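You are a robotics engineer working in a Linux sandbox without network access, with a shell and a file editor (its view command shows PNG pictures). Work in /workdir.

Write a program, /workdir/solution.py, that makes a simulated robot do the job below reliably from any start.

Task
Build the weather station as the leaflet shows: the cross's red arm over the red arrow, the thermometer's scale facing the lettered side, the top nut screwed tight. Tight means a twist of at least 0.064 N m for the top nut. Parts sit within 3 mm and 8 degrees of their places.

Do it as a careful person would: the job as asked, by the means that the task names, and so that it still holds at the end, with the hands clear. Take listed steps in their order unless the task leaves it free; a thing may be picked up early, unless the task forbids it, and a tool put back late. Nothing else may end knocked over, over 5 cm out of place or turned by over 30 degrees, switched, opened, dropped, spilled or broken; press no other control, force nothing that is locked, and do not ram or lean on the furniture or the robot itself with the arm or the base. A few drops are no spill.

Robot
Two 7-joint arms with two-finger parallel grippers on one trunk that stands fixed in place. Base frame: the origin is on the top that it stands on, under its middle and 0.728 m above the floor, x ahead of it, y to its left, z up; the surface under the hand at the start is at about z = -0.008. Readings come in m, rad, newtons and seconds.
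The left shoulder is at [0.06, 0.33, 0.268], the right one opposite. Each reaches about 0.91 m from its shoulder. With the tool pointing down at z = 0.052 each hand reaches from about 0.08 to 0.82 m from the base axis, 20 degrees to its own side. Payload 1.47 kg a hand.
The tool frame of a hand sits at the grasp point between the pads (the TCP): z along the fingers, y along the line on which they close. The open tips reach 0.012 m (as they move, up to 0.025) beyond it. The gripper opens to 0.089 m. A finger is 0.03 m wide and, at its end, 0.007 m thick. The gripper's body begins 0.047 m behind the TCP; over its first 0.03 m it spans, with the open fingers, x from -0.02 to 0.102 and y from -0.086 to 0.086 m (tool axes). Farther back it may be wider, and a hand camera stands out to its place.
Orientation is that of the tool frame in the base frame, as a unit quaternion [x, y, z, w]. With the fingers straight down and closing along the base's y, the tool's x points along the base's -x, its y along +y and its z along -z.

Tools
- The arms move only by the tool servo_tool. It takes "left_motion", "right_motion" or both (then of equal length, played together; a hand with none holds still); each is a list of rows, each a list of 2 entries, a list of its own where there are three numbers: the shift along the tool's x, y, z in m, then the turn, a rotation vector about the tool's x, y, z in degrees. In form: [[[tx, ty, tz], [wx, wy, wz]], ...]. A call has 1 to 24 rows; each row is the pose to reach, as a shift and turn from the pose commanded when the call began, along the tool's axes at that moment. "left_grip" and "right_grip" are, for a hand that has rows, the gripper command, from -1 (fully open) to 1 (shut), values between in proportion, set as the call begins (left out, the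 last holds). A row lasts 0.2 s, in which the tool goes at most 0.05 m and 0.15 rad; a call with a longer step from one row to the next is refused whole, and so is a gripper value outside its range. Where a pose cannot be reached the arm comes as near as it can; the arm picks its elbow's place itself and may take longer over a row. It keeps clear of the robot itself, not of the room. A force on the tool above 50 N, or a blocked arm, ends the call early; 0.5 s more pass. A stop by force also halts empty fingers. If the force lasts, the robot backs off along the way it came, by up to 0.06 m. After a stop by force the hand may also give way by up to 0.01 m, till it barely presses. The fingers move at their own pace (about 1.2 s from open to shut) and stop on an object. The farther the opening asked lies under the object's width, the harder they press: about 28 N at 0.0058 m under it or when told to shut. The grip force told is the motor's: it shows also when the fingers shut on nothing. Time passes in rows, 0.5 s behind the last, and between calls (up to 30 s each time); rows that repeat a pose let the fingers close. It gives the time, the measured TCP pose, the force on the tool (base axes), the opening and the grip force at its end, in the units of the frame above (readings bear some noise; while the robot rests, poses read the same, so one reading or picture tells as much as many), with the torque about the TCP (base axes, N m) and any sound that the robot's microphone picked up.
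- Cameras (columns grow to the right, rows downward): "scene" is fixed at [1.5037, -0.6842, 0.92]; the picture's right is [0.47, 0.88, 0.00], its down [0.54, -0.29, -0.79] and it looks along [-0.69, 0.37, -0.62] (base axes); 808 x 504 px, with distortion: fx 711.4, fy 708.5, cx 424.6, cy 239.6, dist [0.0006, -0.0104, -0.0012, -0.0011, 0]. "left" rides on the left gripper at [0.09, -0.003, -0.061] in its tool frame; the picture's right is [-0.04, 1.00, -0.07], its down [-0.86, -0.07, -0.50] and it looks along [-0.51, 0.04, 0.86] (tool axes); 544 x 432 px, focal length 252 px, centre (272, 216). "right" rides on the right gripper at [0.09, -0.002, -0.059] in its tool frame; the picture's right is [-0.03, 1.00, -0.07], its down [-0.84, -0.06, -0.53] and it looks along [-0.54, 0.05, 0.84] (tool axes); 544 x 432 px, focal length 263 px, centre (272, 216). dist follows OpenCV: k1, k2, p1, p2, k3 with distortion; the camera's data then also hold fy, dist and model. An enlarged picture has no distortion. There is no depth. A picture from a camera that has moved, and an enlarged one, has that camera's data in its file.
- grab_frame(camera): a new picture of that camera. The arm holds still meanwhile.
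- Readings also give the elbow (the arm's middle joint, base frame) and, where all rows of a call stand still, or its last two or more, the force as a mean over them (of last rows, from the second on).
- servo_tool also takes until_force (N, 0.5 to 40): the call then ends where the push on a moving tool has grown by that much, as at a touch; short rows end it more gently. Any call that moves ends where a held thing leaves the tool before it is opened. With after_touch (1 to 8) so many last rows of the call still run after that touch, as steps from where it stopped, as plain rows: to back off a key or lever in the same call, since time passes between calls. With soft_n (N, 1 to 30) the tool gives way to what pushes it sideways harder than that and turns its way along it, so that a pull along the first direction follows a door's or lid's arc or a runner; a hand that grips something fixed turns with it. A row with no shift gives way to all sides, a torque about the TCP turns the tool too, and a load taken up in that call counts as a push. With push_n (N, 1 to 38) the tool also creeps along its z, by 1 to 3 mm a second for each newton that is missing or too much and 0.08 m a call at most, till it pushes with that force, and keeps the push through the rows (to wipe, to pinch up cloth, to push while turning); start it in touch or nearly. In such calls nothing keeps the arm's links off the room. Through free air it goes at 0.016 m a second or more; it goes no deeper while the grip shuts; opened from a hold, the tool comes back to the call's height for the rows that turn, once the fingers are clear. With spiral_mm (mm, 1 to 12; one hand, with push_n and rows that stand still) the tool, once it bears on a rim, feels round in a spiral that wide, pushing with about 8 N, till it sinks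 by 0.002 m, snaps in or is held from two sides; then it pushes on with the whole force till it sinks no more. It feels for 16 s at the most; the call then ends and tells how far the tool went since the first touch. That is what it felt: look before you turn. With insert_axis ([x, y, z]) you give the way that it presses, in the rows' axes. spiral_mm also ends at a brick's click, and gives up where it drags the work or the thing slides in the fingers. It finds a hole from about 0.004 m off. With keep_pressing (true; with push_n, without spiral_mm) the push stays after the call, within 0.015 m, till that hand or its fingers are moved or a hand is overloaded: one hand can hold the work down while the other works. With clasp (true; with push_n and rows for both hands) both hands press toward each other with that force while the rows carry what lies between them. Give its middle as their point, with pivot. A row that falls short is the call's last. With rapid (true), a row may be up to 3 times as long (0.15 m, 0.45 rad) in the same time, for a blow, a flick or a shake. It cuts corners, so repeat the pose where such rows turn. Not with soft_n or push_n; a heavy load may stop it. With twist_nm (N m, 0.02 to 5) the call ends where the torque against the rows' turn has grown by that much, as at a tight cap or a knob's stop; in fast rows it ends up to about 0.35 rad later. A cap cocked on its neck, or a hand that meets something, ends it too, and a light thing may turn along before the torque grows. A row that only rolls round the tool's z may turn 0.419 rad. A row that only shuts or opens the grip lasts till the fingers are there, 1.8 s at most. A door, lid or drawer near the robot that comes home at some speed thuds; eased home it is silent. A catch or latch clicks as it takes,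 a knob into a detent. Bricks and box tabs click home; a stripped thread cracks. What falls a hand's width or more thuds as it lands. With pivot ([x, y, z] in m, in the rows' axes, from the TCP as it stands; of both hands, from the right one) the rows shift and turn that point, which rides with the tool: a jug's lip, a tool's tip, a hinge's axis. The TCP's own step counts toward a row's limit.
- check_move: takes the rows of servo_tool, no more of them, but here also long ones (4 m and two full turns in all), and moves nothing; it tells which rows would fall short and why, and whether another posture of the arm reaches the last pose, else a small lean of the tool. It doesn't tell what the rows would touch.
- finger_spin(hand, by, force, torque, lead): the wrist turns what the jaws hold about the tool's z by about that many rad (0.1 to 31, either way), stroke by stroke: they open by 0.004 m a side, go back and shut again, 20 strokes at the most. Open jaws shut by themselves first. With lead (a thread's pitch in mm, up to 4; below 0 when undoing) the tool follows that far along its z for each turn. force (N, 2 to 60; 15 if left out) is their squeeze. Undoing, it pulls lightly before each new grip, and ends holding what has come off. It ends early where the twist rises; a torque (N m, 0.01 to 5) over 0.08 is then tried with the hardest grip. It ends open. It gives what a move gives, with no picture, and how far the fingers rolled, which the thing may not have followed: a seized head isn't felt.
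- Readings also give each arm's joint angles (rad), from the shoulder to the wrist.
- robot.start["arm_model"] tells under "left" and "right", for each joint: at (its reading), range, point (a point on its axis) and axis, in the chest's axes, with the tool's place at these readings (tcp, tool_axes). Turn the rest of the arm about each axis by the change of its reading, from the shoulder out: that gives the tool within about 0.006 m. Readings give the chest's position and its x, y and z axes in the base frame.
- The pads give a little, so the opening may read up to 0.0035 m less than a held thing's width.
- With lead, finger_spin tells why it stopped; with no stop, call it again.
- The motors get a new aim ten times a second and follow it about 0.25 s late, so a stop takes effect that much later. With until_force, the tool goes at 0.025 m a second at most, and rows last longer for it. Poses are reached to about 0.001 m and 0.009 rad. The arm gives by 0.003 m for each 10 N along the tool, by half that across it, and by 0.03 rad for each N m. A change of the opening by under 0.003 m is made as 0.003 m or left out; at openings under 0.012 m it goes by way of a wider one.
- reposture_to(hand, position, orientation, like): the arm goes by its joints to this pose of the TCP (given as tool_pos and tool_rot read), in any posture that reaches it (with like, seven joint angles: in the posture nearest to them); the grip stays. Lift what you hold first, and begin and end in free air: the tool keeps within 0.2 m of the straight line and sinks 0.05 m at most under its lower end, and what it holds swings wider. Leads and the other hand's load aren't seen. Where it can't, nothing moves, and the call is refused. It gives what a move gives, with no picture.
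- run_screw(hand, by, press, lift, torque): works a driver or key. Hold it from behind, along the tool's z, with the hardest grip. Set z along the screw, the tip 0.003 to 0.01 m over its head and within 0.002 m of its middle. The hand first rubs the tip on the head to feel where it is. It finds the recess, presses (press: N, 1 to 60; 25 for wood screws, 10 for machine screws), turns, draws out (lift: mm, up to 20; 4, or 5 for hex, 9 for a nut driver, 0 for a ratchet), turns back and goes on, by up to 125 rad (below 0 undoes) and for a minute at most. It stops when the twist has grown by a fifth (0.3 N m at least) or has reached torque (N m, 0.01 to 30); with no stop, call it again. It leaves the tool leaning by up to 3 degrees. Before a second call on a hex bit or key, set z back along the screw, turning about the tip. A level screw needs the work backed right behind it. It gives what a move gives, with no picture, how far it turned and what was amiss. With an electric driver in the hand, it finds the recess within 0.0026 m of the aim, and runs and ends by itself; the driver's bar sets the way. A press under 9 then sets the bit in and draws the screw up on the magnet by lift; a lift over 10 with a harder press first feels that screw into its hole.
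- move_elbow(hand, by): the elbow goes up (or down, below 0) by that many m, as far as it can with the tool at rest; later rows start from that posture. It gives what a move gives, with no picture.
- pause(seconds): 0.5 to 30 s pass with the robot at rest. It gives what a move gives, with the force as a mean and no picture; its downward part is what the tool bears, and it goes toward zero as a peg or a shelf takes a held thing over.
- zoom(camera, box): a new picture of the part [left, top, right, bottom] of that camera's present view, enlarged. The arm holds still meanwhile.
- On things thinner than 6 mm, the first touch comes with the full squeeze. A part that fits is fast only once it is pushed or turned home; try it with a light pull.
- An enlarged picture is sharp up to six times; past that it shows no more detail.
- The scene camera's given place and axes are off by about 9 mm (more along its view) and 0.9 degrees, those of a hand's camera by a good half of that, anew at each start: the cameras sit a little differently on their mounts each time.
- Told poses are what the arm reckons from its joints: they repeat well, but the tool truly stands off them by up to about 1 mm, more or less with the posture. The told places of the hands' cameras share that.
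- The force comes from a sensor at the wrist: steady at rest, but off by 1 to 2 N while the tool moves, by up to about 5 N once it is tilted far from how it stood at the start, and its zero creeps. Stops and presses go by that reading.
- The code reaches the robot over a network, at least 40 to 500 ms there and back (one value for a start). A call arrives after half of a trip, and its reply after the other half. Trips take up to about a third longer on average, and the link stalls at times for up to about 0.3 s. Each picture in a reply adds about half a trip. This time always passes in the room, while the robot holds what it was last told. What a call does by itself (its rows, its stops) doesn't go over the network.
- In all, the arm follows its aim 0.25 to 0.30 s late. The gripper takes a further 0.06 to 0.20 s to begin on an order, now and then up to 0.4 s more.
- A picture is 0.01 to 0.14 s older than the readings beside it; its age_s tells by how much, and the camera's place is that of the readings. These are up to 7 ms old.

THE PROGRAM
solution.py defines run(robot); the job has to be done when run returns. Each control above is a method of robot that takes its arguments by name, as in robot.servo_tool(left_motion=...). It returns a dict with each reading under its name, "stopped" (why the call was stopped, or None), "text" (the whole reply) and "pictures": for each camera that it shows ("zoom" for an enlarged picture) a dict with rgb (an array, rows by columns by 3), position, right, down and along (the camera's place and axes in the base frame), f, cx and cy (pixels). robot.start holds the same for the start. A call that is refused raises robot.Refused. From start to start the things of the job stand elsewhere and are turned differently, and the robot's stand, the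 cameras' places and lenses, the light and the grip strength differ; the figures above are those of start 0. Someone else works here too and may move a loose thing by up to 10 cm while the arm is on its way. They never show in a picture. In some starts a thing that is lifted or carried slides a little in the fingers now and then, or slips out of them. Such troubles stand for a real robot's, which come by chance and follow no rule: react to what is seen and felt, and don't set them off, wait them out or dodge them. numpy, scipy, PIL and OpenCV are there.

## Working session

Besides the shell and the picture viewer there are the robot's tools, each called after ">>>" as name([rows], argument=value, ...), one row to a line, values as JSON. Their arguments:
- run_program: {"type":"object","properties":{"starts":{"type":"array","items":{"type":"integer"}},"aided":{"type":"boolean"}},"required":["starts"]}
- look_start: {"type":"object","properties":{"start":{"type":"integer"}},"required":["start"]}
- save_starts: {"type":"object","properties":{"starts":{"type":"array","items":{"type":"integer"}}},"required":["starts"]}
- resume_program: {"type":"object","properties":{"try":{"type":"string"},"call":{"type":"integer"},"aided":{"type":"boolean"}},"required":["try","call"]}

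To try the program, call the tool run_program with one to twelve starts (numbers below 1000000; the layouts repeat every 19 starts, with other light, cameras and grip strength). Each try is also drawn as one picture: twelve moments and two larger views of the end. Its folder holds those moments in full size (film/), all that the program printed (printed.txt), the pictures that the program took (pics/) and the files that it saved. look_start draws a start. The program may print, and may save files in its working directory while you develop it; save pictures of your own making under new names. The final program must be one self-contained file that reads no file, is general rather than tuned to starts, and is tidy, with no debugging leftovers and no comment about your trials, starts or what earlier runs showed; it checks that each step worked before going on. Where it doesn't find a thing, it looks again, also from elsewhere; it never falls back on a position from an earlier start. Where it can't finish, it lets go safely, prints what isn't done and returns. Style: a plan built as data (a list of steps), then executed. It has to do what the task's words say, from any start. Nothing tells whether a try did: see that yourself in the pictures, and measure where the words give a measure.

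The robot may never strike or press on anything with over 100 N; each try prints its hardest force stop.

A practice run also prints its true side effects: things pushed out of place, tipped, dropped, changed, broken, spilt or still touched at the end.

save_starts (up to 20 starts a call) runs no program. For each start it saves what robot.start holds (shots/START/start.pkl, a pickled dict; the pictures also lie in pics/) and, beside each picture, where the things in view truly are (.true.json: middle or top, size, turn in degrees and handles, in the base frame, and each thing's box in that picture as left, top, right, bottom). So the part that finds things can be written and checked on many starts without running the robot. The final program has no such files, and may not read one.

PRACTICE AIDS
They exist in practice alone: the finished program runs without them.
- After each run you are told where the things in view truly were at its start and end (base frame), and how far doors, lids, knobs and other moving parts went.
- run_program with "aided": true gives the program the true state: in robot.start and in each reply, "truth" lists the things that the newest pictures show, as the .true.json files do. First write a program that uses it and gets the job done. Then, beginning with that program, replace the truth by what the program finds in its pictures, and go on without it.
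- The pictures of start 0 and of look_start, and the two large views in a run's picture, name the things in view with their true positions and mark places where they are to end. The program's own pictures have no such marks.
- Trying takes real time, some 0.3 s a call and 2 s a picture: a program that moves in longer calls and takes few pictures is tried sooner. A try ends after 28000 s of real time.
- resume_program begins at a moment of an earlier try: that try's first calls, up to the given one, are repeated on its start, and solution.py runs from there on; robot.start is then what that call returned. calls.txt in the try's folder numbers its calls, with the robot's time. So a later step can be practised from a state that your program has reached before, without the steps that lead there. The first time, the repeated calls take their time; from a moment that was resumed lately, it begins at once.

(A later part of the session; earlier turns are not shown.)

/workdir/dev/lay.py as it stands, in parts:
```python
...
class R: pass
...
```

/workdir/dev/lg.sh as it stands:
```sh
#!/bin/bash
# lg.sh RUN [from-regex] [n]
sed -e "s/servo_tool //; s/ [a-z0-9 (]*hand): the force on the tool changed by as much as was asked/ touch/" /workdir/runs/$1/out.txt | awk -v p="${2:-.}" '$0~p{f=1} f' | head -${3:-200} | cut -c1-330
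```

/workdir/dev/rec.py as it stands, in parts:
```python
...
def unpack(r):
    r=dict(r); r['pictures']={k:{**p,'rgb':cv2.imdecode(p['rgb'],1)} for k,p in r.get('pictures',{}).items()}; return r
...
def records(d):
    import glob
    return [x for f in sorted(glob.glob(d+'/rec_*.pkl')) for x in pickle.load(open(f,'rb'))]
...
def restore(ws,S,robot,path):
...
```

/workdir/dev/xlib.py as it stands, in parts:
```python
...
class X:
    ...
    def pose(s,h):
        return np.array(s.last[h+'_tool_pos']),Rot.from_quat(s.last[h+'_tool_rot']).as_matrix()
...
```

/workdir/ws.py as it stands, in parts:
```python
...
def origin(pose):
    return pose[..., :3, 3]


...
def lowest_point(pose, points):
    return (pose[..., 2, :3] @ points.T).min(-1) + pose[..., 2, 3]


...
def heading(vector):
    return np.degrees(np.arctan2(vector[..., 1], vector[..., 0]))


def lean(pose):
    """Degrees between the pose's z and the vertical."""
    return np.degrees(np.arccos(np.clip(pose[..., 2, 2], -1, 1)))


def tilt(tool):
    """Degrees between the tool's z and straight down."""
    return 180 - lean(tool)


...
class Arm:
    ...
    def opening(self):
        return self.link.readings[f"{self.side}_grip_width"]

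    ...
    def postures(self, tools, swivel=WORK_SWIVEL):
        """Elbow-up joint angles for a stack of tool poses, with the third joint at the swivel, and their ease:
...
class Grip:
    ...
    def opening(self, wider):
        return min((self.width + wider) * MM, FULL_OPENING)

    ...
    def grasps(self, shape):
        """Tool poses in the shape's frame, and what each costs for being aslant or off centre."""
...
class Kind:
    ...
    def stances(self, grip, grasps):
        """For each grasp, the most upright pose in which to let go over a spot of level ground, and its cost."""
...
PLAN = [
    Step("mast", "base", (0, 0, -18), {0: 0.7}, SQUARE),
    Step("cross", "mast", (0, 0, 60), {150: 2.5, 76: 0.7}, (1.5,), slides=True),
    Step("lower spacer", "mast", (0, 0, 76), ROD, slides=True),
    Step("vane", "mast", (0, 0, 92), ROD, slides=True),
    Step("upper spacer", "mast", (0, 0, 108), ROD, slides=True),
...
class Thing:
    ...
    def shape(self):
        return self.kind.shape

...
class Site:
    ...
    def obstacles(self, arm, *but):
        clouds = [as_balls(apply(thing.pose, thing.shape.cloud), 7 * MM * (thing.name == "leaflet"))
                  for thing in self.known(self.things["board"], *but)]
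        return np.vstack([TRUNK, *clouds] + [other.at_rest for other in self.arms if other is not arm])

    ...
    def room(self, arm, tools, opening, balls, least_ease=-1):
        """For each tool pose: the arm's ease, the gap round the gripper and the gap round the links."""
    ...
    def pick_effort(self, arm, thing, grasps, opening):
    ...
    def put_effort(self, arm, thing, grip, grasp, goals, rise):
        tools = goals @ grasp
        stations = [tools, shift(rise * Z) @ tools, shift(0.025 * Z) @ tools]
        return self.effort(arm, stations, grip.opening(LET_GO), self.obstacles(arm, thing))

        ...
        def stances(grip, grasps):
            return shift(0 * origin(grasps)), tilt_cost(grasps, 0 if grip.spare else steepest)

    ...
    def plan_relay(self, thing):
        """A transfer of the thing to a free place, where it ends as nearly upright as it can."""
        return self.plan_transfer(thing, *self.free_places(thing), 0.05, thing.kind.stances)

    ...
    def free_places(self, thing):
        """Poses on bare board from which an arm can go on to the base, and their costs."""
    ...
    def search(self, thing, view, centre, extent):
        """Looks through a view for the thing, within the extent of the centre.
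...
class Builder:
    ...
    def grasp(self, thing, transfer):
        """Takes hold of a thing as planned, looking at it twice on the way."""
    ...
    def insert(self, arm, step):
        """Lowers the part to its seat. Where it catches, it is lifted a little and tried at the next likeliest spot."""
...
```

```bash
cd /workdir && bash dev/lg.sh 025_start209 'step mast' 44 | grep -v swivel | cut -c1-150; echo ...; bash dev/lg.sh 025_start209 '^\[ 812' 24 | grep -v swivel | cut -c1-360
```

```text
[  29 t64 c17] === step mast
[  29 t64 c19] plan mast ('left', 0, [-58.45, 0.45, 0.13, 66.8, 0.05, 0.04], 0.026, 't0 c2')
[  32 t75 c19] track mast holder 0.97 (2.5 0.2 0.1) (-0.1 0.1 1.3) 
[  33 t75 c19] track mast 0.93 (2.7 0.2 -0.1) (-0.1 -0.3 -4.5) ERR(-0.8 -0.0 -0.1) yaw2 tilt0/0
[  35 t78 c19] track mast 0.85 (-0.0 -0.1 0.3) (-0.1 0.0 0.9) ERR(-0.9 -0.1 0.1) yaw3 tilt0/0
[  41 t89 c19] base 0.97 (0.0 0.0 0.0) (-0.0 0.0 -0.0) ERR(-0.7 -0.3 -0.1) yaw1 tilt0/0
[  43 t89 c20] load mast 0.87 (-0.8 -0.2 -0.0) (-0.0 0.1 2.6) ERR(-0.5 -0.2 0.2) yaw0 tilt0/1 w 0.008 28.1
[  45 t92 c20] socket base (-0.1 -0.4 -0.1) (0.0 -0.0 -0.0) ERR(-0.8 -0.7 -0.2) yaw1 tilt0/0
      touches (0.3 -0.3 -17.1)
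[  50 t104 c20] letgo mast l0 t0 ERR(0.5 -0.1 0.7) yaw-0 tilt0/0
[  52 t106 c20] seated mast 0.94 (0.4 -0.1 0.0) (-0.0 -0.6 1.1) ERR(-1.1 0.2 -0.2) yaw1 tilt1/0
The mast is in its place.
[  52 t106 c20] === step cross
[  52 t106 c22] plan cross ('left', 0, [-76.7, 0.42, 0.03, 122.12, 0.07, -0.0], 0.044, 't0 c6')
[  55 t113 c22] track cross 0.96 (2.4 0.9 0.2) (-0.1 0.1 -0.2) ERR(-0.4 -0.1 0.1) yaw0 tilt0/0
[  57 t116 c22] track cross 0.96 (-0.1 -0.1 0.3) (0.0 0.0 -0.0) ERR(-0.4 -0.2 0.4) yaw0 tilt0/0
[  64 t134 c23] base 0.95 (0.0 0.0 0.0) (-0.0 -0.0 -0.0) ERR(-0.7 -0.3 -0.1) yaw1 tilt0/0
[  66 t134 c23] load cross 0.90 (-0.2 -0.6 2.8) (0.0 -0.2 -0.0) ERR(1.0 -0.7 1.2) yaw-1 tilt1/1 w 0.026 27.6
[  67 t137 c23]    {} the held thing left the tool [0.5142, -0.1309, 0.224] [0.1, -0.1, -0.1] []
Trouble: the left arm did not get through: stopped in row 6 (left hand): the held thing left the tool; the commanded pose is now the measured one
[  68 t138 c23] letgo cross l1 t1 ERR(37.8 107.6 186.3) yaw126 tilt1/180
[  68 t138 c23] === step cross
[  79 t166 c24] calib right (-3.0 -0.0 -2.3) (-0.2 -0.1 0.3) [99.5 89.  77. ] (511.9 -111.1 28.4) ERR(-0.1 -0.1 -0.6) yaw0 tilt0/0
[  92 t195 c34] identify cross 0.27 (515.3 -131.2 194.8) (-4.7 -9.0 31.0) l40 ERR(33.6 98.9 216.8) yaw111 tilt40/180
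[ 102 t234 c43] identify cross 0.35 (511.0 -111.8 78.8) (-20.0 16.0 74.3) l42 ERR(13.9 143.2 144.1) yaw110 tilt42/180
[ 114 t254 c45] search cross scene ['0.91 (463.4 -233.8 0.5) l0']
[ 121 t275 c55] identify cross 0.91 (463.4 -233.8 8.5) (13.2 -5.1 0.0) l180 ERR(-0.4 0.1 -0.5) yaw-0 tilt180/180
[ 121 t275 c55] plan cross None
[ 123 t287 c55] track cross 0.95 (0.1 0.0 -0.2) (-0.2 0.1 -0.0) ERR(-0.2 0.1 -0.7) yaw-0 tilt180/180
[ 124 t287 c55] track upper spacer 0.91 (1.5 1.2 0.2) (0.1 -0.0 -0.0) ERR(0.2 0.3 -0.4) yaw0 tilt0/0
[ 124 t287 c55] plan cross None
[ 124 t287 c56] plan cross ('right', 4, [8.49, 0.47, 0.03, -33.78, 0.05, 0.02], 0.038, 't180 c46')
[ 128 t298 c57] track upper spacer 0.96 (-0.3 0.5 -0.0) (-0.1 0.0 0.0) ERR(-0.0 0.9 -0.4) yaw0 tilt0/0
[ 129 t298 c57] track cross 0.96 (-0.2 0.5 0.1) (-0.1 -0.0 0.1) ERR(-0.5 0.6 -0.6) yaw-0 tilt180/180
[ 131 t301 c57] track cross 0.92 (0.0 0.0 0.1) (-0.0 -0.1 -0.0) ERR(-0.5 0.6 -0.5) yaw-0 tilt180/180
[ 139 t348 c85] letgo cross l180 t0 ERR(2.1 0.6 -5.1) yaw-1 tilt180/180
[ 149 t372 c94] identify cross 0.93 (556.1 -256.4 3.9) (-1.7 -0.5 4.7) l180 ERR(0.5 0.2 -0.4) yaw-0 tilt180/180
[ 149 t372 c94] plan cross None
[ 149 t372 c94] plan cross ('right', 1, [0.67, 0.5, 0.03, 89.94, 50.0, 0.21], 0.038, 't130 c32')
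[ 152 t387 c94] track cross 0.95 (-0.3 -0.1 -0.3) (-0.1 -0.2 -0.0) ERR(0.2 0.0 -0.7) yaw-0 tilt180/180
[ 154 t391 c95] track cross 0.95 (-0.0 -0.0 -0.1) (-0.1 0.0 0.0) ERR(0.2 0.0 -0.8) yaw-0 tilt180/180
...awk: warning: escape sequence `\[' treated as plain `['
awk: cmd. line:1: (FILENAME=- FNR=1) fatal: invalid regexp: unbalanced [: /^[ 812/
```

```bash
cd /workdir && bash dev/lg.sh 025_start209 ' 812 t' 26 | grep -v swivel | cut -c1-400; echo; bash dev/lg.sh 025_start213 ' 263 t' 14 | grep -v swivel | cut -c1-400
```

```text
[ 812 t1686 c257] plan rotor ('left', 0, [-70.35, 0.65, 0.03, -109.72, 0.18, -0.2], 0.042, 't0 c5')
[ 822 t1711 c258] track rotor 0.97 (-2.2 2.7 -0.1) (0.1 0.2 0.4) ERR(-0.3 -0.8 0.2) yaw1 tilt0/0
[ 824 t1714 c259] track rotor 0.97 (-0.0 -0.2 0.1) (-0.0 0.0 0.0) ERR(-0.3 -1.0 0.3) yaw1 tilt0/0
[ 830 t1728 c260] base 0.96 (0.0 0.0 0.0) (-0.0 -0.0 0.0) ERR(-0.7 -0.3 -0.1) yaw1 tilt0/0
[ 832 t1728 c260] load rotor 0.91 (-1.0 -0.4 0.0) (-0.1 0.7 -7.1) ERR(-0.1 -1.8 0.7) yaw1 tilt0/2 w 0.0224 25.1
[ 834 t1731 c260] socket mast (0.0 0.0 -0.2) (0.0 0.2 0.1) ERR(-0.8 -0.8 -0.3) yaw2 tilt0/0
Trouble: the rotor did not go home
      touches (-0.4 0.6 3.1) (-0.4 -0.7 3.1) (1.5 0.2 3.3) (0.3 0.2 3.0) (0.9 -1.5 3.2) (-2.0 -0.3 2.2) (0.7 1.4 3.1) (-1.1 1.6 2.9) (-0.1 -0.5 3.0) (-1.5 -2.6 2.8) (-0.5 -1.9 3.0) (1.8 -0.7 3.3) (-2.1 0.4 -11.0) (-0.3 2.5 -10.7)
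[ 879 t1798 c261] === step rotor
[ 881 t1799 c261] base 0.97 (0.0 0.0 0.0) (-0.0 -0.0 0.0) ERR(-0.7 -0.3 -0.1) yaw1 tilt0/0
[ 883 t1799 c262] load rotor 0.91 (1.7 0.2 0.5) (0.0 5.7 -0.7) ERR(-0.3 -1.5 1.6) yaw0 tilt5/5 w 0.022 25.8
[ 885 t1803 c262] socket mast (-6.2 -9.3 -0.1) (0.0 -0.2 1.0) ERR(-7.6 -10.2 -0.3) yaw3 tilt1/0
      touches (0.1 0.4 1.4) (-0.2 -0.3 1.5) (1.4 -1.6 1.4) (1.0 0.7 1.4) (-1.2 0.5 1.3) (-0.2 -1.3 1.3) (-0.4 2.0 1.6) (1.1 -0.8 1.5) (-1.6 -0.9 1.4) (2.0 0.3 1.7) (1.3 1.8 1.3) (-1.6 1.7 1.5) (-1.1 -2.1 1.5) (-2.7 0.4 1.4) (-0.3 0.3 1.4) (1.1 -2.6 1.5) (3.2 -1.2 1.3) (2.2 2.5 -25.1)
[ 942 t1887 c262] letgo rotor l1 t7 ERR(17.1 -1.8 37.6) yaw38 tilt1/69
[ 944 t1889 c262] seated rotor 0.05 (7.7 18.7 0.1) (0.9 -0.3 -11.6) ERR(68.8 135.3 133.9) yaw31 tilt1/0
Trouble: the rotor does not seem to sit in its place
[ 944 t1889 c262] === step rotor
[ 954 t1916 c272] identify rotor 0.12 (498.1 -105.4 147.9) (54.7 -32.9 -9.6) l57 ERR(104.4 90.1 131.8) yaw17 tilt57/0
[ 967 t1935 c273] search rotor scene ['0.96 (443.9 -238.7 0.6) l0', '0.63 (478.7 -200.5 0.6) l0']
[ 974 t1956 c281] identify rotor 0.97 (454.6 -229.3 14.4) (0.1 0.3 0.3) l0 ERR(1.7 -0.3 -0.0) yaw-0 tilt0/0
[ 974 t1956 c281] plan rotor ('right', 0, [14.22, 0.41, 0.03, 27.58, 0.36, 0.19], 0.042, 't0 c4')
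[ 977 t1970 c281] track rotor 0.97 (-0.3 -0.5 -0.2) (-0.4 -0.3 -0.1) ERR(1.3 -0.7 -0.2) yaw-0 tilt0/0
[ 979 t1973 c282] track rotor 0.96 (-0.1 0.2 0.2) (-0.1 -0.0 0.1) ERR(1.2 -0.5 0.0) yaw-0 tilt0/0

[ 263 t568 c60] load rotor 0.92 (-1.4 -0.2 -0.0) (-0.0 -0.2 4.0) ERR(-1.1 -0.6 0.3) yaw-1 tilt0/0 w 0.0225 19.5
[ 265 t572 c60] socket mast (0.1 -0.1 -0.1) (-0.3 0.5 0.0) ERR(-0.2 0.1 -0.1) yaw-2 tilt0/0
Trouble: the rotor did not go home
      touches (0.6 -0.2 0.5) (-0.5 -0.1 -8.2) (-0.7 0.7 -8.1) (-0.7 0.6 -8.4) (0.3 -0.4 -8.3) (-0.6 -0.7 -8.4) (0.2 0.6 -8.3) (-1.1 -0.1 -8.2) (-0.1 1.2 -8.2) (-0.4 -0.0 -8.5) (0.0 -1.4 -8.2) (0.0 1.0 -8.2) (-0.1 -1.2 -8.4) (0.9 0.9 -8.3)
[ 309 t640 c60] === step rotor
[ 311 t641 c60] base 0.96 (0.0 0.0 0.0) (-0.0 -0.0 0.0) ERR(-0.5 0.2 -0.0) yaw-1 tilt0/0
[ 313 t641 c61] load rotor 0.92 (-0.2 -0.0 -0.0) (0.0 -0.3 0.9) ERR(-0.4 -1.6 0.3) yaw-1 tilt0/0 w 0.0225 19.6
[ 315 t645 c61] socket mast (0.1 0.8 0.5) (0.0 0.1 -0.7) ERR(-0.7 0.6 0.5) yaw-3 tilt0/0
      touches (0.6 0.2 -26.3)
[ 321 t661 c61] letgo rotor l0 t1 ERR(-0.1 -1.0 0.2) yaw-1 tilt0/0
[ 323 t663 c61] seated rotor 0.93 (1.1 0.4 0.1) (0.4 0.5 -0.1) ERR(0.5 -1.0 0.6) yaw-1 tilt1/0
The rotor is in its place.
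[ 323 t663 c61] === step nut
[ 323 t663 c62] plan nut ('right', 0, [78.87, 0.52, 0.03, -26.43, -0.04, 0.02], 0.044, 't0 c5')
```

```bash
cd /workdir && cat > dev/pe.py <<'E'
"""per insertion: measured load offset, first touch height, last spot, number of pecks"""
import sys,re,glob,numpy as np
rows=[]
for g in sys.argv[1:]:
  for f in sorted(glob.glob(f'/workdir/runs/{g}/out.txt')):
    load=None; arm='?'
    for l in open(f):
        m=re.search(r"plan .* \('(left|right)'",l)
        if m: arm=m[1][0]
        m=re.search(r'load (.*?) (\d\.\d\d) \((.*?)\) \((.*?)\)',l)
        if m: load=(m[1],np.array(m[3].split(),float))
        if 'touches' in l and load:
            T=np.array([x.split() for x in re.findall(r'\((.*?)\)',l)],float)
            rows.append((f.split('/')[3][4:].replace('start',''),arm,load[0],load[1],T)); load=None
if __name__=='__main__':
  import itertools
  for k,g in itertools.groupby(sorted(rows,key=lambda r:r[:2]),key=lambda r:r[:2]):
    print(*k,' | '.join(f"{r[2][:3]} {r[3][0]:.1f} n{len(r[4])} ({r[4][-1][0]:.1f},{r[4][-1][1]:.1f}) h{r[4][0][2]:.0f}" for r in g))
E
dev/py dev/pe.py '025_*'
```

```text
python3.13: can't open file '/workdir/dev/dev/pe.py': [Errno 2] No such file or directory
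```

```bash
cd /workdir && cat dev/py; dev/py pe.py '025_*'
```

```text
#!/bin/bash
cd /workdir/dev; PYTHONPATH=/workdir/dev:$PYTHONPATH exec python "$@"
200 r mas 0.2 n1 (0.6,0.1) h-18 | low 0.1 n1 (-0.5,-0.5) h-74 | van 0.0 n2 (0.3,0.6) h-9 | upp 0.4 n1 (-0.5,-0.3) h-42 | rot 0.4 n1 (0.7,-0.1) h-26 | nut -0.3 n1 (-0.6,0.5) h-2 | tub 0.6 n1 (0.1,0.5) h-17 | fun 0.9 n1 (0.2,0.7) h-10 | the -1.6 n1 (0.1,0.5) h-17
201 l upp -0.6 n1 (-0.4,-0.2) h-42 | rot -1.2 n1 (0.3,0.3) h-26 | nut 0.3 n1 (0.2,-0.4) h-0 | tub -0.3 n2 (0.7,-0.6) h-3 | fun -1.6 n10 (-2.0,-1.2) h-1 | the -1.4 n1 (-0.6,-0.7) h-18
201 r mas 0.1 n2 (-0.2,0.3) h-0 | low -1.3 n2 (0.1,0.4) h-9 | van -1.0 n1 (-0.1,-0.7) h-58
208 l low 0.4 n1 (0.7,0.2) h-74 | rot -0.2 n1 (0.7,-0.0) h-26 | nut 0.7 n1 (0.3,-0.3) h-2 | tub -0.2 n1 (0.5,0.3) h-17 | the -2.8 n1 (-0.7,-0.3) h-18
208 r mas -0.9 n2 (0.2,0.1) h-1 | van 0.2 n3 (0.2,-0.1) h-8 | upp -0.2 n1 (-0.1,0.5) h-41 | fun -0.1 n1 (0.4,-0.0) h-10
209 l mas -0.8 n1 (0.3,-0.3) h-17 | cro -0.7 n1 (0.1,-0.2) h-76 | van -0.6 n7 (-0.7,-0.0) h-10 | rot -1.0 n14 (-0.3,2.5) h3 | rot 1.7 n18 (2.2,2.5) h1 | tub -0.0 n1 (-0.2,0.6) h-17
209 r low -1.2 n1 (0.1,0.7) h-74 | upp -3.1 n14 (0.7,-0.4) h-2 | upp 0.0 n28 (1.8,2.3) h-2 | upp -2.3 n42 (-0.5,2.9) h-3 | upp -1.9 n5 (-0.5,-0.7) h-9 | rot -1.2 n3 (0.3,-0.0) h-9 | nut 0.3 n1 (-0.1,-0.1) h-0 | fun -0.1 n1 (-0.0,0.3) h-11 | the -0.8 n5 (-1.2,0.7) h-0
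213 l low -0.8 n1 (-0.2,-0.2) h-74 | fun -0.3 n1 (0.1,0.5) h-10
213 r mas -0.6 n2 (-0.6,0.2) h-2 | van -1.2 n3 (-0.3,-0.5) h-1 | upp 0.1 n2 (0.6,-0.0) h-8 | rot -1.4 n14 (0.9,0.9) h0 | rot -0.2 n1 (0.6,0.2) h-26 | nut -0.8 n1 (0.2,0.9) h-2 | tub 0.1 n1 (-0.0,0.1) h-16 | the -2.8 n1 (-0.7,0.2) h-18
218 r mas -0.3 n3 (0.3,0.4) h-2 | low 0.4 n1 (0.1,-0.3) h-74 | van -2.0 n8 (-2.0,1.2) h-1 | upp 0.1 n1 (0.4,0.5) h-42 | rot 0.3 n1 (0.4,-0.0) h-26 | nut -1.2 n1 (0.1,-0.0) h-1 | tub 0.4 n1 (0.2,0.2) h-17 | fun -1.1 n1 (0.3,0.7) h-11 | the -2.5 n2 (-0.5,0.2) h-2
```

```bash
cd /workdir && cat dev/pf.py dev/lay.py dev/fl.py dev/ed.py; ls runs/024_start5 runs/024_start3 | grep state | tr '\n' ' '
```

```text
"""planner on fallen parts: every rest, random places"""
from lay import *
rng=np.random.default_rng(1)
for k,st in enumerate(PLAN):
  if not re.search(sys.argv[1],st.part) or st.part=='upper spacer': continue
  for rest in PARTS[st.part].rests[1:]:
    o=[]; t0=time.time()
    for rep in range(int(sys.argv[2])):
        b=site_for(int(rng.integers(19)))
        for a in b.arms: a.board=1
        for p in PLAN[:k]: t=b.things[p.part]; t.pose=b.site.ways_in(p)[0][0]; t.fitted=True
        th=b.things[st.part]; taken=np.vstack([apply(t.pose,t.shape.cloud) for t in b.site.known(th,b.things['board'])])
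        while 1:
            P=b.site.base@shift((rng.uniform(-.3,.3),rng.uniform(-.13,.1),0))@turn(Z,rng.uniform(0,360))@turn(X,rest)@shift(-th.shape.middle)
            P=shift((origin(b.site.base)[2]-.028-lowest_point(P,th.shape.corners))*Z)@P
            if cdist(apply(P,th.shape.cloud)[:,:2],taken[:,:2]).min()>.006: break
        th.pose=P; pl=b.site.plan_fitting(st); rel=''
        if not pl: pl=b.site.plan_relay(th); rel='~'
        if pl:
            a,gr,g,op,_=pl.__dict__.values(); S=th.kind.stances(gr,g[None])[0][0] if rel else np.eye(4)
            o.append(f'{rel}g{th.kind.grips.index(gr)}{a.side[0]}{tilt(P@g):.0f}>L{lean(S):.0f}t{tilt(S@g):.0f}f{lowest_point(S,th.shape.corners)*1e3:.0f}')
            if lean(S)>70:
                a.load,a.grip,a.held=th,gr,inv(g); th.pose=shift(.3*Z)@P; th.pose=P=b.site.ways_down(a)[0]@a.held; a.load=None
                pl=b.site.plan_fitting(st)
                if pl: o[-1]+='=>fit'
                else: pl=b.site.plan_relay(th); o[-1]+=f'=>L{lean(th.kind.stances(pl.grip,pl.grasp[None])[0][0]):.0f}'
        else: o.append('NONE')
    print(st.part,rest,*o,f'{(time.time()-t0)/len(o):.0f}s',flush=True)
"""true layouts 0..18 as Sites (offline planning tests)"""
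import re,ast
from vt import *
class R: pass
def layouts():
    out=[];
    for l in open('/workdir/dev/all.txt'):
        if l[0]!=' ': out.append([]); continue
        m=re.match(r'\s+(.*?) (\[.*?\]) (\[.*?\]) (\S+) (\S+)',l)
        if m and 'shirt' not in l: out[-1].append((m[1],np.array(eval(m[2])),np.array(eval(m[3])),float(m[4]),float(m[5])))
    return out[:19]
LAY=layouts()
def site_for(s):
    r=R(); r.start=pickle.load(open(f'/workdir/shots/{s}/start.pkl','rb')); b=Builder(r); T=b.things
    for n,c,size,yaw,tilt in LAY[s]:
        k=next((k for k,v in TN.items() if v==n and T[k].pose is None),None)
        if not k: continue
        P=shift(c)@turn(Z,yaw)@turn(X,tilt if tilt>30 else 0)@shift(-np.array([.013,0,.014]) if k=='rotor' else -T[k].shape.middle*(0,0,1))
        b.site.note(T[k],P)
    T['board'].pose=T['base'].pose
    for k in('mast holder','thermometer holder'): T[k].pose=shift(origin(T[k].pose)-origin(T['base'].pose))@T['base'].pose
    return b
"""fallen-part cases from runs/022*"""
import glob; from lay import *
def view(d,opening):
    cam=Camera(d['cam'],None,d['corr'],d['grey'])
    return View(cv2.imdecode(d['rgb'],1),cam,d['told'],d['focal'],d['centre'],[(Balls(b) if b is not None else gripper_shape(.089),p) for b,p in d['limbs']])
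def cases():
    for f in sorted(glob.glob('/workdir/runs/*/fell.pkl')):
        for c in pickle.load(open(f,'rb')):
            c['tag']=f.split('/')[-2].split('start')[1]+c['name'][:3]; yield c
def setup(c):
    r=R(); r.start=pickle.load(open('/workdir/shots/0/start.pkl','rb')); b=Builder(r)
    for n in('mast','thermometer'): b.site.note(b.things[n],c['poses'][n+' holder'])
    for n,t in b.things.items(): t.pose=c['poses'].get(n)
    return b,b.things[c['name']],[view(v,0) for v in c['views']]
def tile(ims,cols,w):
    ims=[cv2.resize(i,(w,w*4//5),interpolation=cv2.INTER_AREA) for i in ims]
    while len(ims)%cols: ims.append(0*ims[0])
    cv2.imwrite('/workdir/dev/v.png',np.vstack([np.hstack(ims[i:i+cols]) for i in range(0,len(ims),cols)])[...,::-1])
if __name__=='__main__':
    ims=[]
    for c in cases():
        im=view(c['views'][1],0).rgb.copy(); cv2.putText(im,f"{c['tag']} {c['truth']['tilt']}",(5,40),0,1.4,(255,255,0),3); ims.append(im)
    tile(ims,7,200)
def sub(path,a,b):
    path='/workdir/src/'+[f for f in __import__('os').listdir('/workdir/src') if path in f][0] if '/' not in path else path
    s=open(path).read(); assert s.count(a)==1,(path,a,s.count(a)); open(path,'w').write(s.replace(a,b))
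def between(path,a,b,new):
    path='/workdir/src/'+[f for f in __import__('os').listdir('/workdir/src') if path in f][0]
    s=open(path).read(); assert s.count(a)==1,(a,s.count(a)); i=s.index(a); j=s.index(b,i+1) if b else len(s); open(path,'w').write(s[:i]+new+s[j:])
state_0058.pkl state_0172.pkl state_0177.pkl state_0307.pkl state_0350.pkl state_0418.pkl state_0449.pkl state_0537.pkl state_0673.pkl state_0701.pkl state_0707.pkl state_0713.pkl state_0719.pkl state_0725.pkl state_0731.pkl state_0737.pkl state_0058.pkl state_0226.pkl state_0294.pkl state_0300.pkl state_0358.pkl state_0361.pkl state_0364.pkl state_0367.pkl 
```

```bash
cd /workdir && cat dev/st.py | head -20; cat > dev/m1.py <<'E'
from lay import *
import rec, ws
def load(path):
    r=R(); r.start=None; S={}; P=list(ws.PLAN); b=rec.restore(ws,S,r,'/workdir/runs/'+path); ws.PLAN[:]=P; return b
if __name__=='__main__':
  b=load('024_start5/state_0226.pkl'); th=b.things['mast']; s=b.site
  print(origin(th.pose),lean(th.pose),heading(th.pose[:3,2]),s.centre, lowest_point(th.pose,th.shape.corners))
  g=th.kind.grips[1]; G,c=g.grasps(th.shape); E,ec=th.kind.stances(g,G)
  ok=(lean(E)<1)&np.isfinite(ec)&(tilt(th.pose@G)<65); print(ok.sum())
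  for arm in b.arms:
    T=th.pose@G[ok]; e,h,l=s.room(arm,T,g.opening(10),s.obstacles(arm))
    for i in np.argsort(-h)[:8]: print(arm.side,f'{tilt(T[i]):.0f} {tilt(G[ok][i]):.0f} ease{e[i]:.1f} hand{h[i]*1e3:.1f} link{l[i]*1e3:.0f}',arm.postures(T[i][None])[0].round(2))
E
dev/py m1.py
```

```text
"""st.load(RUN, call) -> Builder (current ws) in the state saved at that call"""
from lay import *; import rec,ws
def load(run,n,upto=None):
    r=R(); r.start=None; plan=list(ws.PLAN); b=rec.restore(ws,{},r,f'/workdir/runs/{run}/state_{n:04d}.pkl'); ws.PLAN[:]=plan
    return b
[0.68213024 0.11381123 0.01790267] 95.29443551372154 -120.27898618574086 [0.48694393 0.01194542 0.00042598] 0.0002802534023527252
200
left 63 60 ease-3.2 hand0.0 link0 [[ 0.91  0.75 -0.25  1.89 -1.96  0.68  3.85]]
left 63 60 ease-3.2 hand0.0 link0 [[ 0.89  0.73 -0.25  1.92 -1.99  0.68  3.86]]
left 63 60 ease-3.2 hand0.0 link0 [[ 0.91  0.76 -0.25  1.88 -1.95  0.69  3.84]]
left 63 60 ease-3.2 hand0.0 link0 [[ 0.89  0.72 -0.25  1.93 -2.    0.68  3.87]]
left 63 60 ease-3.2 hand0.0 link0 [[ 0.9   0.74 -0.25  1.91 -1.98  0.68  3.85]]
left 63 60 ease-1.3 hand0.0 link0 [[ 0.89  0.72 -0.25  1.93 -2.    0.68  0.72]]
left 63 60 ease-1.2 hand0.0 link0 [[ 0.91  0.75 -0.25  1.89 -1.96  0.68  0.71]]
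left 63 60 ease-1.3 hand0.0 link0 [[ 0.89  0.73 -0.25  1.92 -1.99  0.68  0.72]]
right 46 50 ease-1.7 hand0.0 link0 [[ 0.77  0.74 -0.25  1.79  2.11  0.37 -2.45]]
right 46 50 ease-1.5 hand0.0 link0 [[ 0.79  0.74 -0.25  1.77  2.06  0.35 -2.39]]
right 56 40 ease-2.4 hand0.0 link0 [[ 0.72  0.73 -0.25  1.85  2.33  0.58 -2.7 ]]
right 46 50 ease-1.6 hand0.0 link0 [[ 0.78  0.74 -0.25  1.78  2.08  0.35 -2.41]]
right 56 40 ease-2.4 hand0.0 link0 [[ 0.73  0.72 -0.25  1.84  2.32  0.56 -2.67]]
right 56 40 ease-2.5 hand0.0 link0 [[ 0.71  0.74 -0.25  1.86  2.35  0.59 -2.72]]
right 56 40 ease-2.4 hand0.0 link0 [[ 0.73  0.73 -0.25  1.85  2.33  0.57 -2.69]]
right 56 40 ease-2.5 hand0.0 link0 [[ 0.72  0.74 -0.25  1.86  2.34  0.59 -2.71]]
```

```bash
cd /workdir && cat > dev/m1.py <<'E'
from st import *
b=load('024_start5',226); th=b.things['mast']; s=b.site
t=s.plan_relay(th); a=t.arm; a.load,a.grip,a.held=th,t.grip,inv(t.grasp)
places,costs=s.free_places(th); places=places@th.kind.stances(a.grip,t.grasp[None])[0]
costs+=s.put_effort(a,th,a.grip,t.grasp,places,.05)
g=th.kind.grips[1]; G,c=g.grasps(th.shape); E,ec=th.kind.stances(g,G)
for i,(P,c) in enumerate(zip(places,costs)):
    if i>=24: break
    t2=replace(th,pose=P); l=s.plan_relay(t2)
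    ok=(lean(E)<1)&np.isfinite(ec)&(tilt(P@G)<65); T=P@G[ok]; e,h,k=s.room(a,T,g.opening(10),s.obstacles(a,th),1); j=h.argmax()
    print(origin(P).round(3),f'{heading(P[:3,2]):.0f} c{c:.1f}',l and f'{l.cost:.0f}',f'{tilt(T[j]):.0f} ease{e[j]:.1f} hand{h[j]*1e3:.1f} link{k[j]*1e3:.0f}',s.pick_effort(a,t2,G[ok],g.opening(10)).min().round(1))
E
dev/py m1.py
```

```text
[0.687 0.421 0.017] -105 cinf 37 61 ease-1.0 hand0.0 link0 inf
[0.649 0.421 0.017] -75 cinf 38 61 ease-1.0 hand0.0 link0 inf
[0.615 0.402 0.017] -45 cinf 39 61 ease-1.0 hand0.0 link0 inf
[0.596 0.369 0.017] -15 cinf 39 61 ease-1.0 hand0.0 link0 inf
[0.596 0.33  0.017] 15 cinf 39 61 ease-1.0 hand0.0 link0 inf
[0.615 0.296 0.017] 45 cinf 39 61 ease-1.0 hand0.0 link0 inf
[0.649 0.277 0.017] 75 cinf 37 61 ease-1.0 hand0.0 link0 inf
[0.687 0.277 0.017] 105 cinf 38 61 ease-1.0 hand0.0 link0 inf
[0.721 0.296 0.017] 135 cinf 38 61 ease-1.0 hand0.0 link0 inf
[0.74  0.33  0.017] 165 cinf 37 61 ease-1.0 hand0.0 link0 inf
[0.74  0.369 0.017] -165 cinf 37 61 ease-1.0 hand0.0 link0 inf
[0.721 0.402 0.017] -135 cinf 37 61 ease-1.0 hand0.0 link0 inf
[0.652 0.043 0.017] -105 c4.8 39 35 ease1.2 hand1.4 link118 inf
[0.613 0.043 0.017] -75 c4.8 39 35 ease2.2 hand1.4 link107 inf
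[0.58  0.023 0.017] -45 c4.8 39 61 ease-1.0 hand0.0 link0 inf
[ 0.56  -0.01   0.017] -15 c3.0 39 61 ease-1.0 hand0.0 link0 inf
[ 0.56  -0.049  0.017] 15 c5.2 39 61 ease-1.0 hand0.0 link0 inf
[ 0.58  -0.082  0.017] 45 c5.1 39 61 ease-1.0 hand0.0 link0 inf
[ 0.613 -0.102  0.017] 75 c4.8 None 61 ease-1.0 hand0.0 link0 inf
[ 0.652 -0.102  0.017] 105 c4.8 None 35 ease1.1 hand1.4 link83 inf
[ 0.685 -0.082  0.017] 135 c4.8 None 35 ease3.4 hand1.4 link93 inf
[ 0.705 -0.049  0.017] 165 c5.3 None 35 ease2.1 hand1.4 link92 inf
[ 0.705 -0.01   0.017] -165 cinf 38 61 ease-2.5 hand0.0 link0 inf
[0.685 0.023 0.017] -135 c6.0 37 61 ease-0.1 hand0.0 link0 inf
```

```bash
cd /workdir && ls runs/024_start3/pics | tail -5; ls runs/024_start3/film | tail -3; cat > /tmp/v.py <<'E'
import sys; sys.path.insert(0,'/workdir/dev')
import rec,cv2,numpy as np
R=rec.records('/workdir/runs/'+sys.argv[1]); ims=[]
for n in map(int,sys.argv[2:]):
    while R[n][0]!='zoom': n-=1
    ims.append(cv2.resize(rec.unpack(R[n][2])['pictures']['zoom']['rgb'],(400,320)))
cv2.imwrite('/workdir/dev/v.png',np.hstack(ims)[...,::-1])
E
cp /tmp/v.py dev/vz.py; dev/py vz.py 024_start3 691 693 695
```

```text
802_zoom.png
803_zoom.json
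803_zoom.png
804_zoom.json
804_zoom.png
09_1518s.png
10_1779s.png
11_2117s.png
```

View /workdir/dev/v.png

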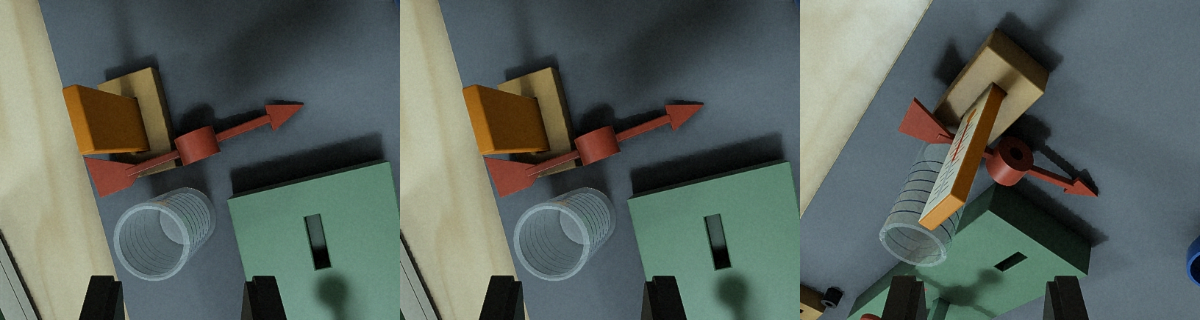

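```bash
cd /workdir && bash dev/lg.sh 025_start208 'step funnel' 22 | grep -v swivel | cut -c1-170; echo; bash dev/lg.sh 025_start209 'step thermom' 48 | grep -v swivel | cut -c1-150
```

```text
[ 264 t772 c49] === step funnel
[ 264 t772 c52] plan funnel ('right', 0, [67.23, 0.72, 0.03, 104.88, -16.26, -11.42], 0.073, 't40 c12')
[ 273 t800 c53] track funnel 0.98 (2.1 0.9 0.4) (2.6 0.7 0.5) ERR(0.9 0.5 -0.6) yaw-0 tilt58/58
[ 275 t804 c53] track funnel 0.97 (0.3 0.1 -0.2) (0.2 0.0 -0.2) ERR(1.2 0.6 -0.8) yaw-0 tilt58/58
Trouble: there is no clear way for the right arm
[ 280 t818 c54] === step funnel
Trouble: there is no clear way for the right arm
[ 281 t820 c55] === step funnel
Trouble: there is no clear way for the right arm
[ 281 t820 c55] === step funnel
[ 286 t844 c57]    {'until_force': 3} touch [0.6446, -0.2262, 0.0374] [-0.2, -0.5, 0.2] []
[ 287 t846 c57] letgo funnel l0 t40 ERR(-0.9 -0.5 -0.4) yaw0 tilt0/0
Trouble: the funnel has to be taken anew
[ 289 t852 c57] === step funnel
[ 296 t867 c65] identify funnel 0.94 (647.1 -235.5 15.6) (0.4 0.5 0.6) l1 ERR(-0.5 0.1 0.2) yaw-0 tilt1/0
[ 296 t867 c65] plan funnel ('right', 0, [9.15, 0.6, 0.04, -23.64, 1.21, 0.01], 0.073, 't0 c3')
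[ 300 t884 c65] track funnel 0.98 (-0.3 -0.1 -0.3) (-1.3 -0.4 -0.0) ERR(-1.0 0.3 -0.2) yaw0 tilt0/0
[ 302 t888 c65] track funnel 0.98 (0.1 0.2 0.2) (0.1 -0.1 0.0) ERR(-0.9 0.5 -0.0) yaw0 tilt0/0
[ 308 t901 c66] base 0.80 (-2.2 -0.0 0.0) (-0.0 0.0 0.9) ERR(-1.7 0.0 -0.0) yaw1 tilt0/0
[ 310 t901 c66] load funnel 0.95 (-0.1 -0.0 -0.0) (-0.0 -0.2 -0.0) ERR(0.2 0.2 -0.1) yaw-0 tilt0/0 w 0.0544 16.5

[1147 t2437 c311] === step thermometer
[1148 t2437 c311] scale scene None ERR(0.6 1.5 -0.6) yaw-2 tilt0/0
[1153 t2450 c311] scale left None ERR(-1.1 2.7 -0.1) yaw-2 tilt0/0
[1155 t2453 c311] scale left None ERR(-1.1 2.7 -0.1) yaw-2 tilt0/0
[1158 t2460 c311] scale left scale ERR(-1.1 2.7 -0.1) yaw-2 tilt0/0
[1158 t2460 c313] plan thermometer ('right', 0, [28.48, 0.72, 0.1, 160.95, -6.54, -18.82], 0.026, 't20 c13')
[1166 t2481 c313] track thermometer holder 0.97 (0.8 -0.3 0.4) (0.0 -0.2 0.1) 
[1167 t2481 c313] track thermometer 0.68 (-0.8 -0.2 -0.0) (0.4 1.1 2.1) ERR(0.7 1.0 -0.6) yaw0 tilt1/0
Trouble: the thermometer has to be taken another way
[1168 t2483 c313] === step thermometer
[1169 t2483 c314] scale scene back ERR(0.7 1.0 -0.6) yaw0 tilt1/0
[1175 t2501 c314] scale left None ERR(-1.0 2.2 -0.1) yaw1 tilt1/0
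[1177 t2505 c314] scale left None ERR(-1.0 2.2 -0.1) yaw1 tilt1/0
[1180 t2511 c314] scale left scale ERR(-1.0 2.2 -0.1) yaw1 tilt1/0
[1180 t2511 c317] plan thermometer None
[1182 t2516 c317] track thermometer 0.43 (2.8 -6.6 9.7) (-1.2 -1.4 -0.2) ERR(0.7 -3.4 9.6) yaw0 tilt1/0
Trouble: the thermometer was not where it had been
[1182 t2516 c317] === step thermometer
[1197 t2528 c331] search thermometer scene ['0.69 (686.1 15.3 0.9) l0', '0.68 (975.6 97.3 -4.1) l90', '0.64 (1061.8 324.6 -4.1) l90']
[1208 t2565 c342] identify thermometer 0.79 (686.1 15.2 45.9) (3.0 -6.7 3.8) l0 ERR(0.1 -0.4 -0.3) yaw0 tilt0/0
[1216 t2598 c353] identify thermometer 0.67 (1014.9 119.2 -4.1) (-38.8 18.3 -3.2) l92 ERR(287.1 128.5 -57.3) yaw4 tilt92/0
[1225 t2634 c364] identify thermometer 0.63 (1011.2 283.4 -4.1) (-8.0 -13.3 0.1) l98 ERR(314.1 261.2 -54.0) yaw97 tilt98/0
[1232 t2658 c375] search thermometer left ['0.73 (994.3 108.7 -8.0) l0', '0.73 (696.4 9.4 0.7) l0', '0.69 (942.2 261.7 -4.0) l90']
[1239 t2683 c387] identify thermometer 0.73 (701.3 10.1 45.8) (-12.3 -1.2 4.0) l0 ERR(0.1 -0.1 -0.1) yaw1 tilt0/0
[1240 t2683 c387] scale scene back ERR(0.1 -0.4 -0.3) yaw0 tilt0/0
[1243 t2703 c387] scale left None ERR(0.1 -0.4 -0.3) yaw0 tilt0/0
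[1245 t2706 c387] scale left None ERR(0.1 -0.4 -0.3) yaw0 tilt0/0
[1248 t2712 c387] scale left scale ERR(0.1 -0.4 -0.3) yaw0 tilt0/0
[1248 t2712 c391] plan thermometer None
[1250 t2718 c391] track thermometer 0.45 (0.2 -2.0 0.5) (3.2 1.0 -0.3) ERR(1.0 -5.0 0.2) yaw-0 tilt3/0
Trouble: the thermometer was not where it had been
[1250 t2718 c391] === step thermometer
[1262 t2726 c405] search thermometer scene ['0.71 (686.2 15.2 0.9) l0', '0.67 (975.4 97.0 -4.1) l90', '0.62 (991.1 268.8 -4.1) l90']
[1273 t2764 c417] identify thermometer 0.81 (686.1 15.2 45.9) (2.8 -6.4 3.9) l0 ERR(-0.0 -0.2 -0.2) yaw0 tilt0/0
[1281 t2796 c428] identify thermometer 0.68 (1014.6 119.2 -4.1) (-38.4 18.2 -2.0) l91 ERR(287.1 128.4 -56.1) yaw5 tilt91/0
[1290 t2832 c439] identify thermometer 0.65 (1026.5 296.5 -4.1) (43.9 -36.8 -5.7) l75 ERR(381.4 250.8 -59.8) yaw72 tilt75/0
[1291 t2832 c439] scale scene back ERR(-0.0 -0.2 -0.2) yaw0 tilt0/0
[1295 t2856 c440] scale left None ERR(-0.0 -0.2 -0.2) yaw0 tilt0/0
[1297 t2859 c440] scale left None ERR(-0.0 -0.2 -0.2) yaw0 tilt0/0
```

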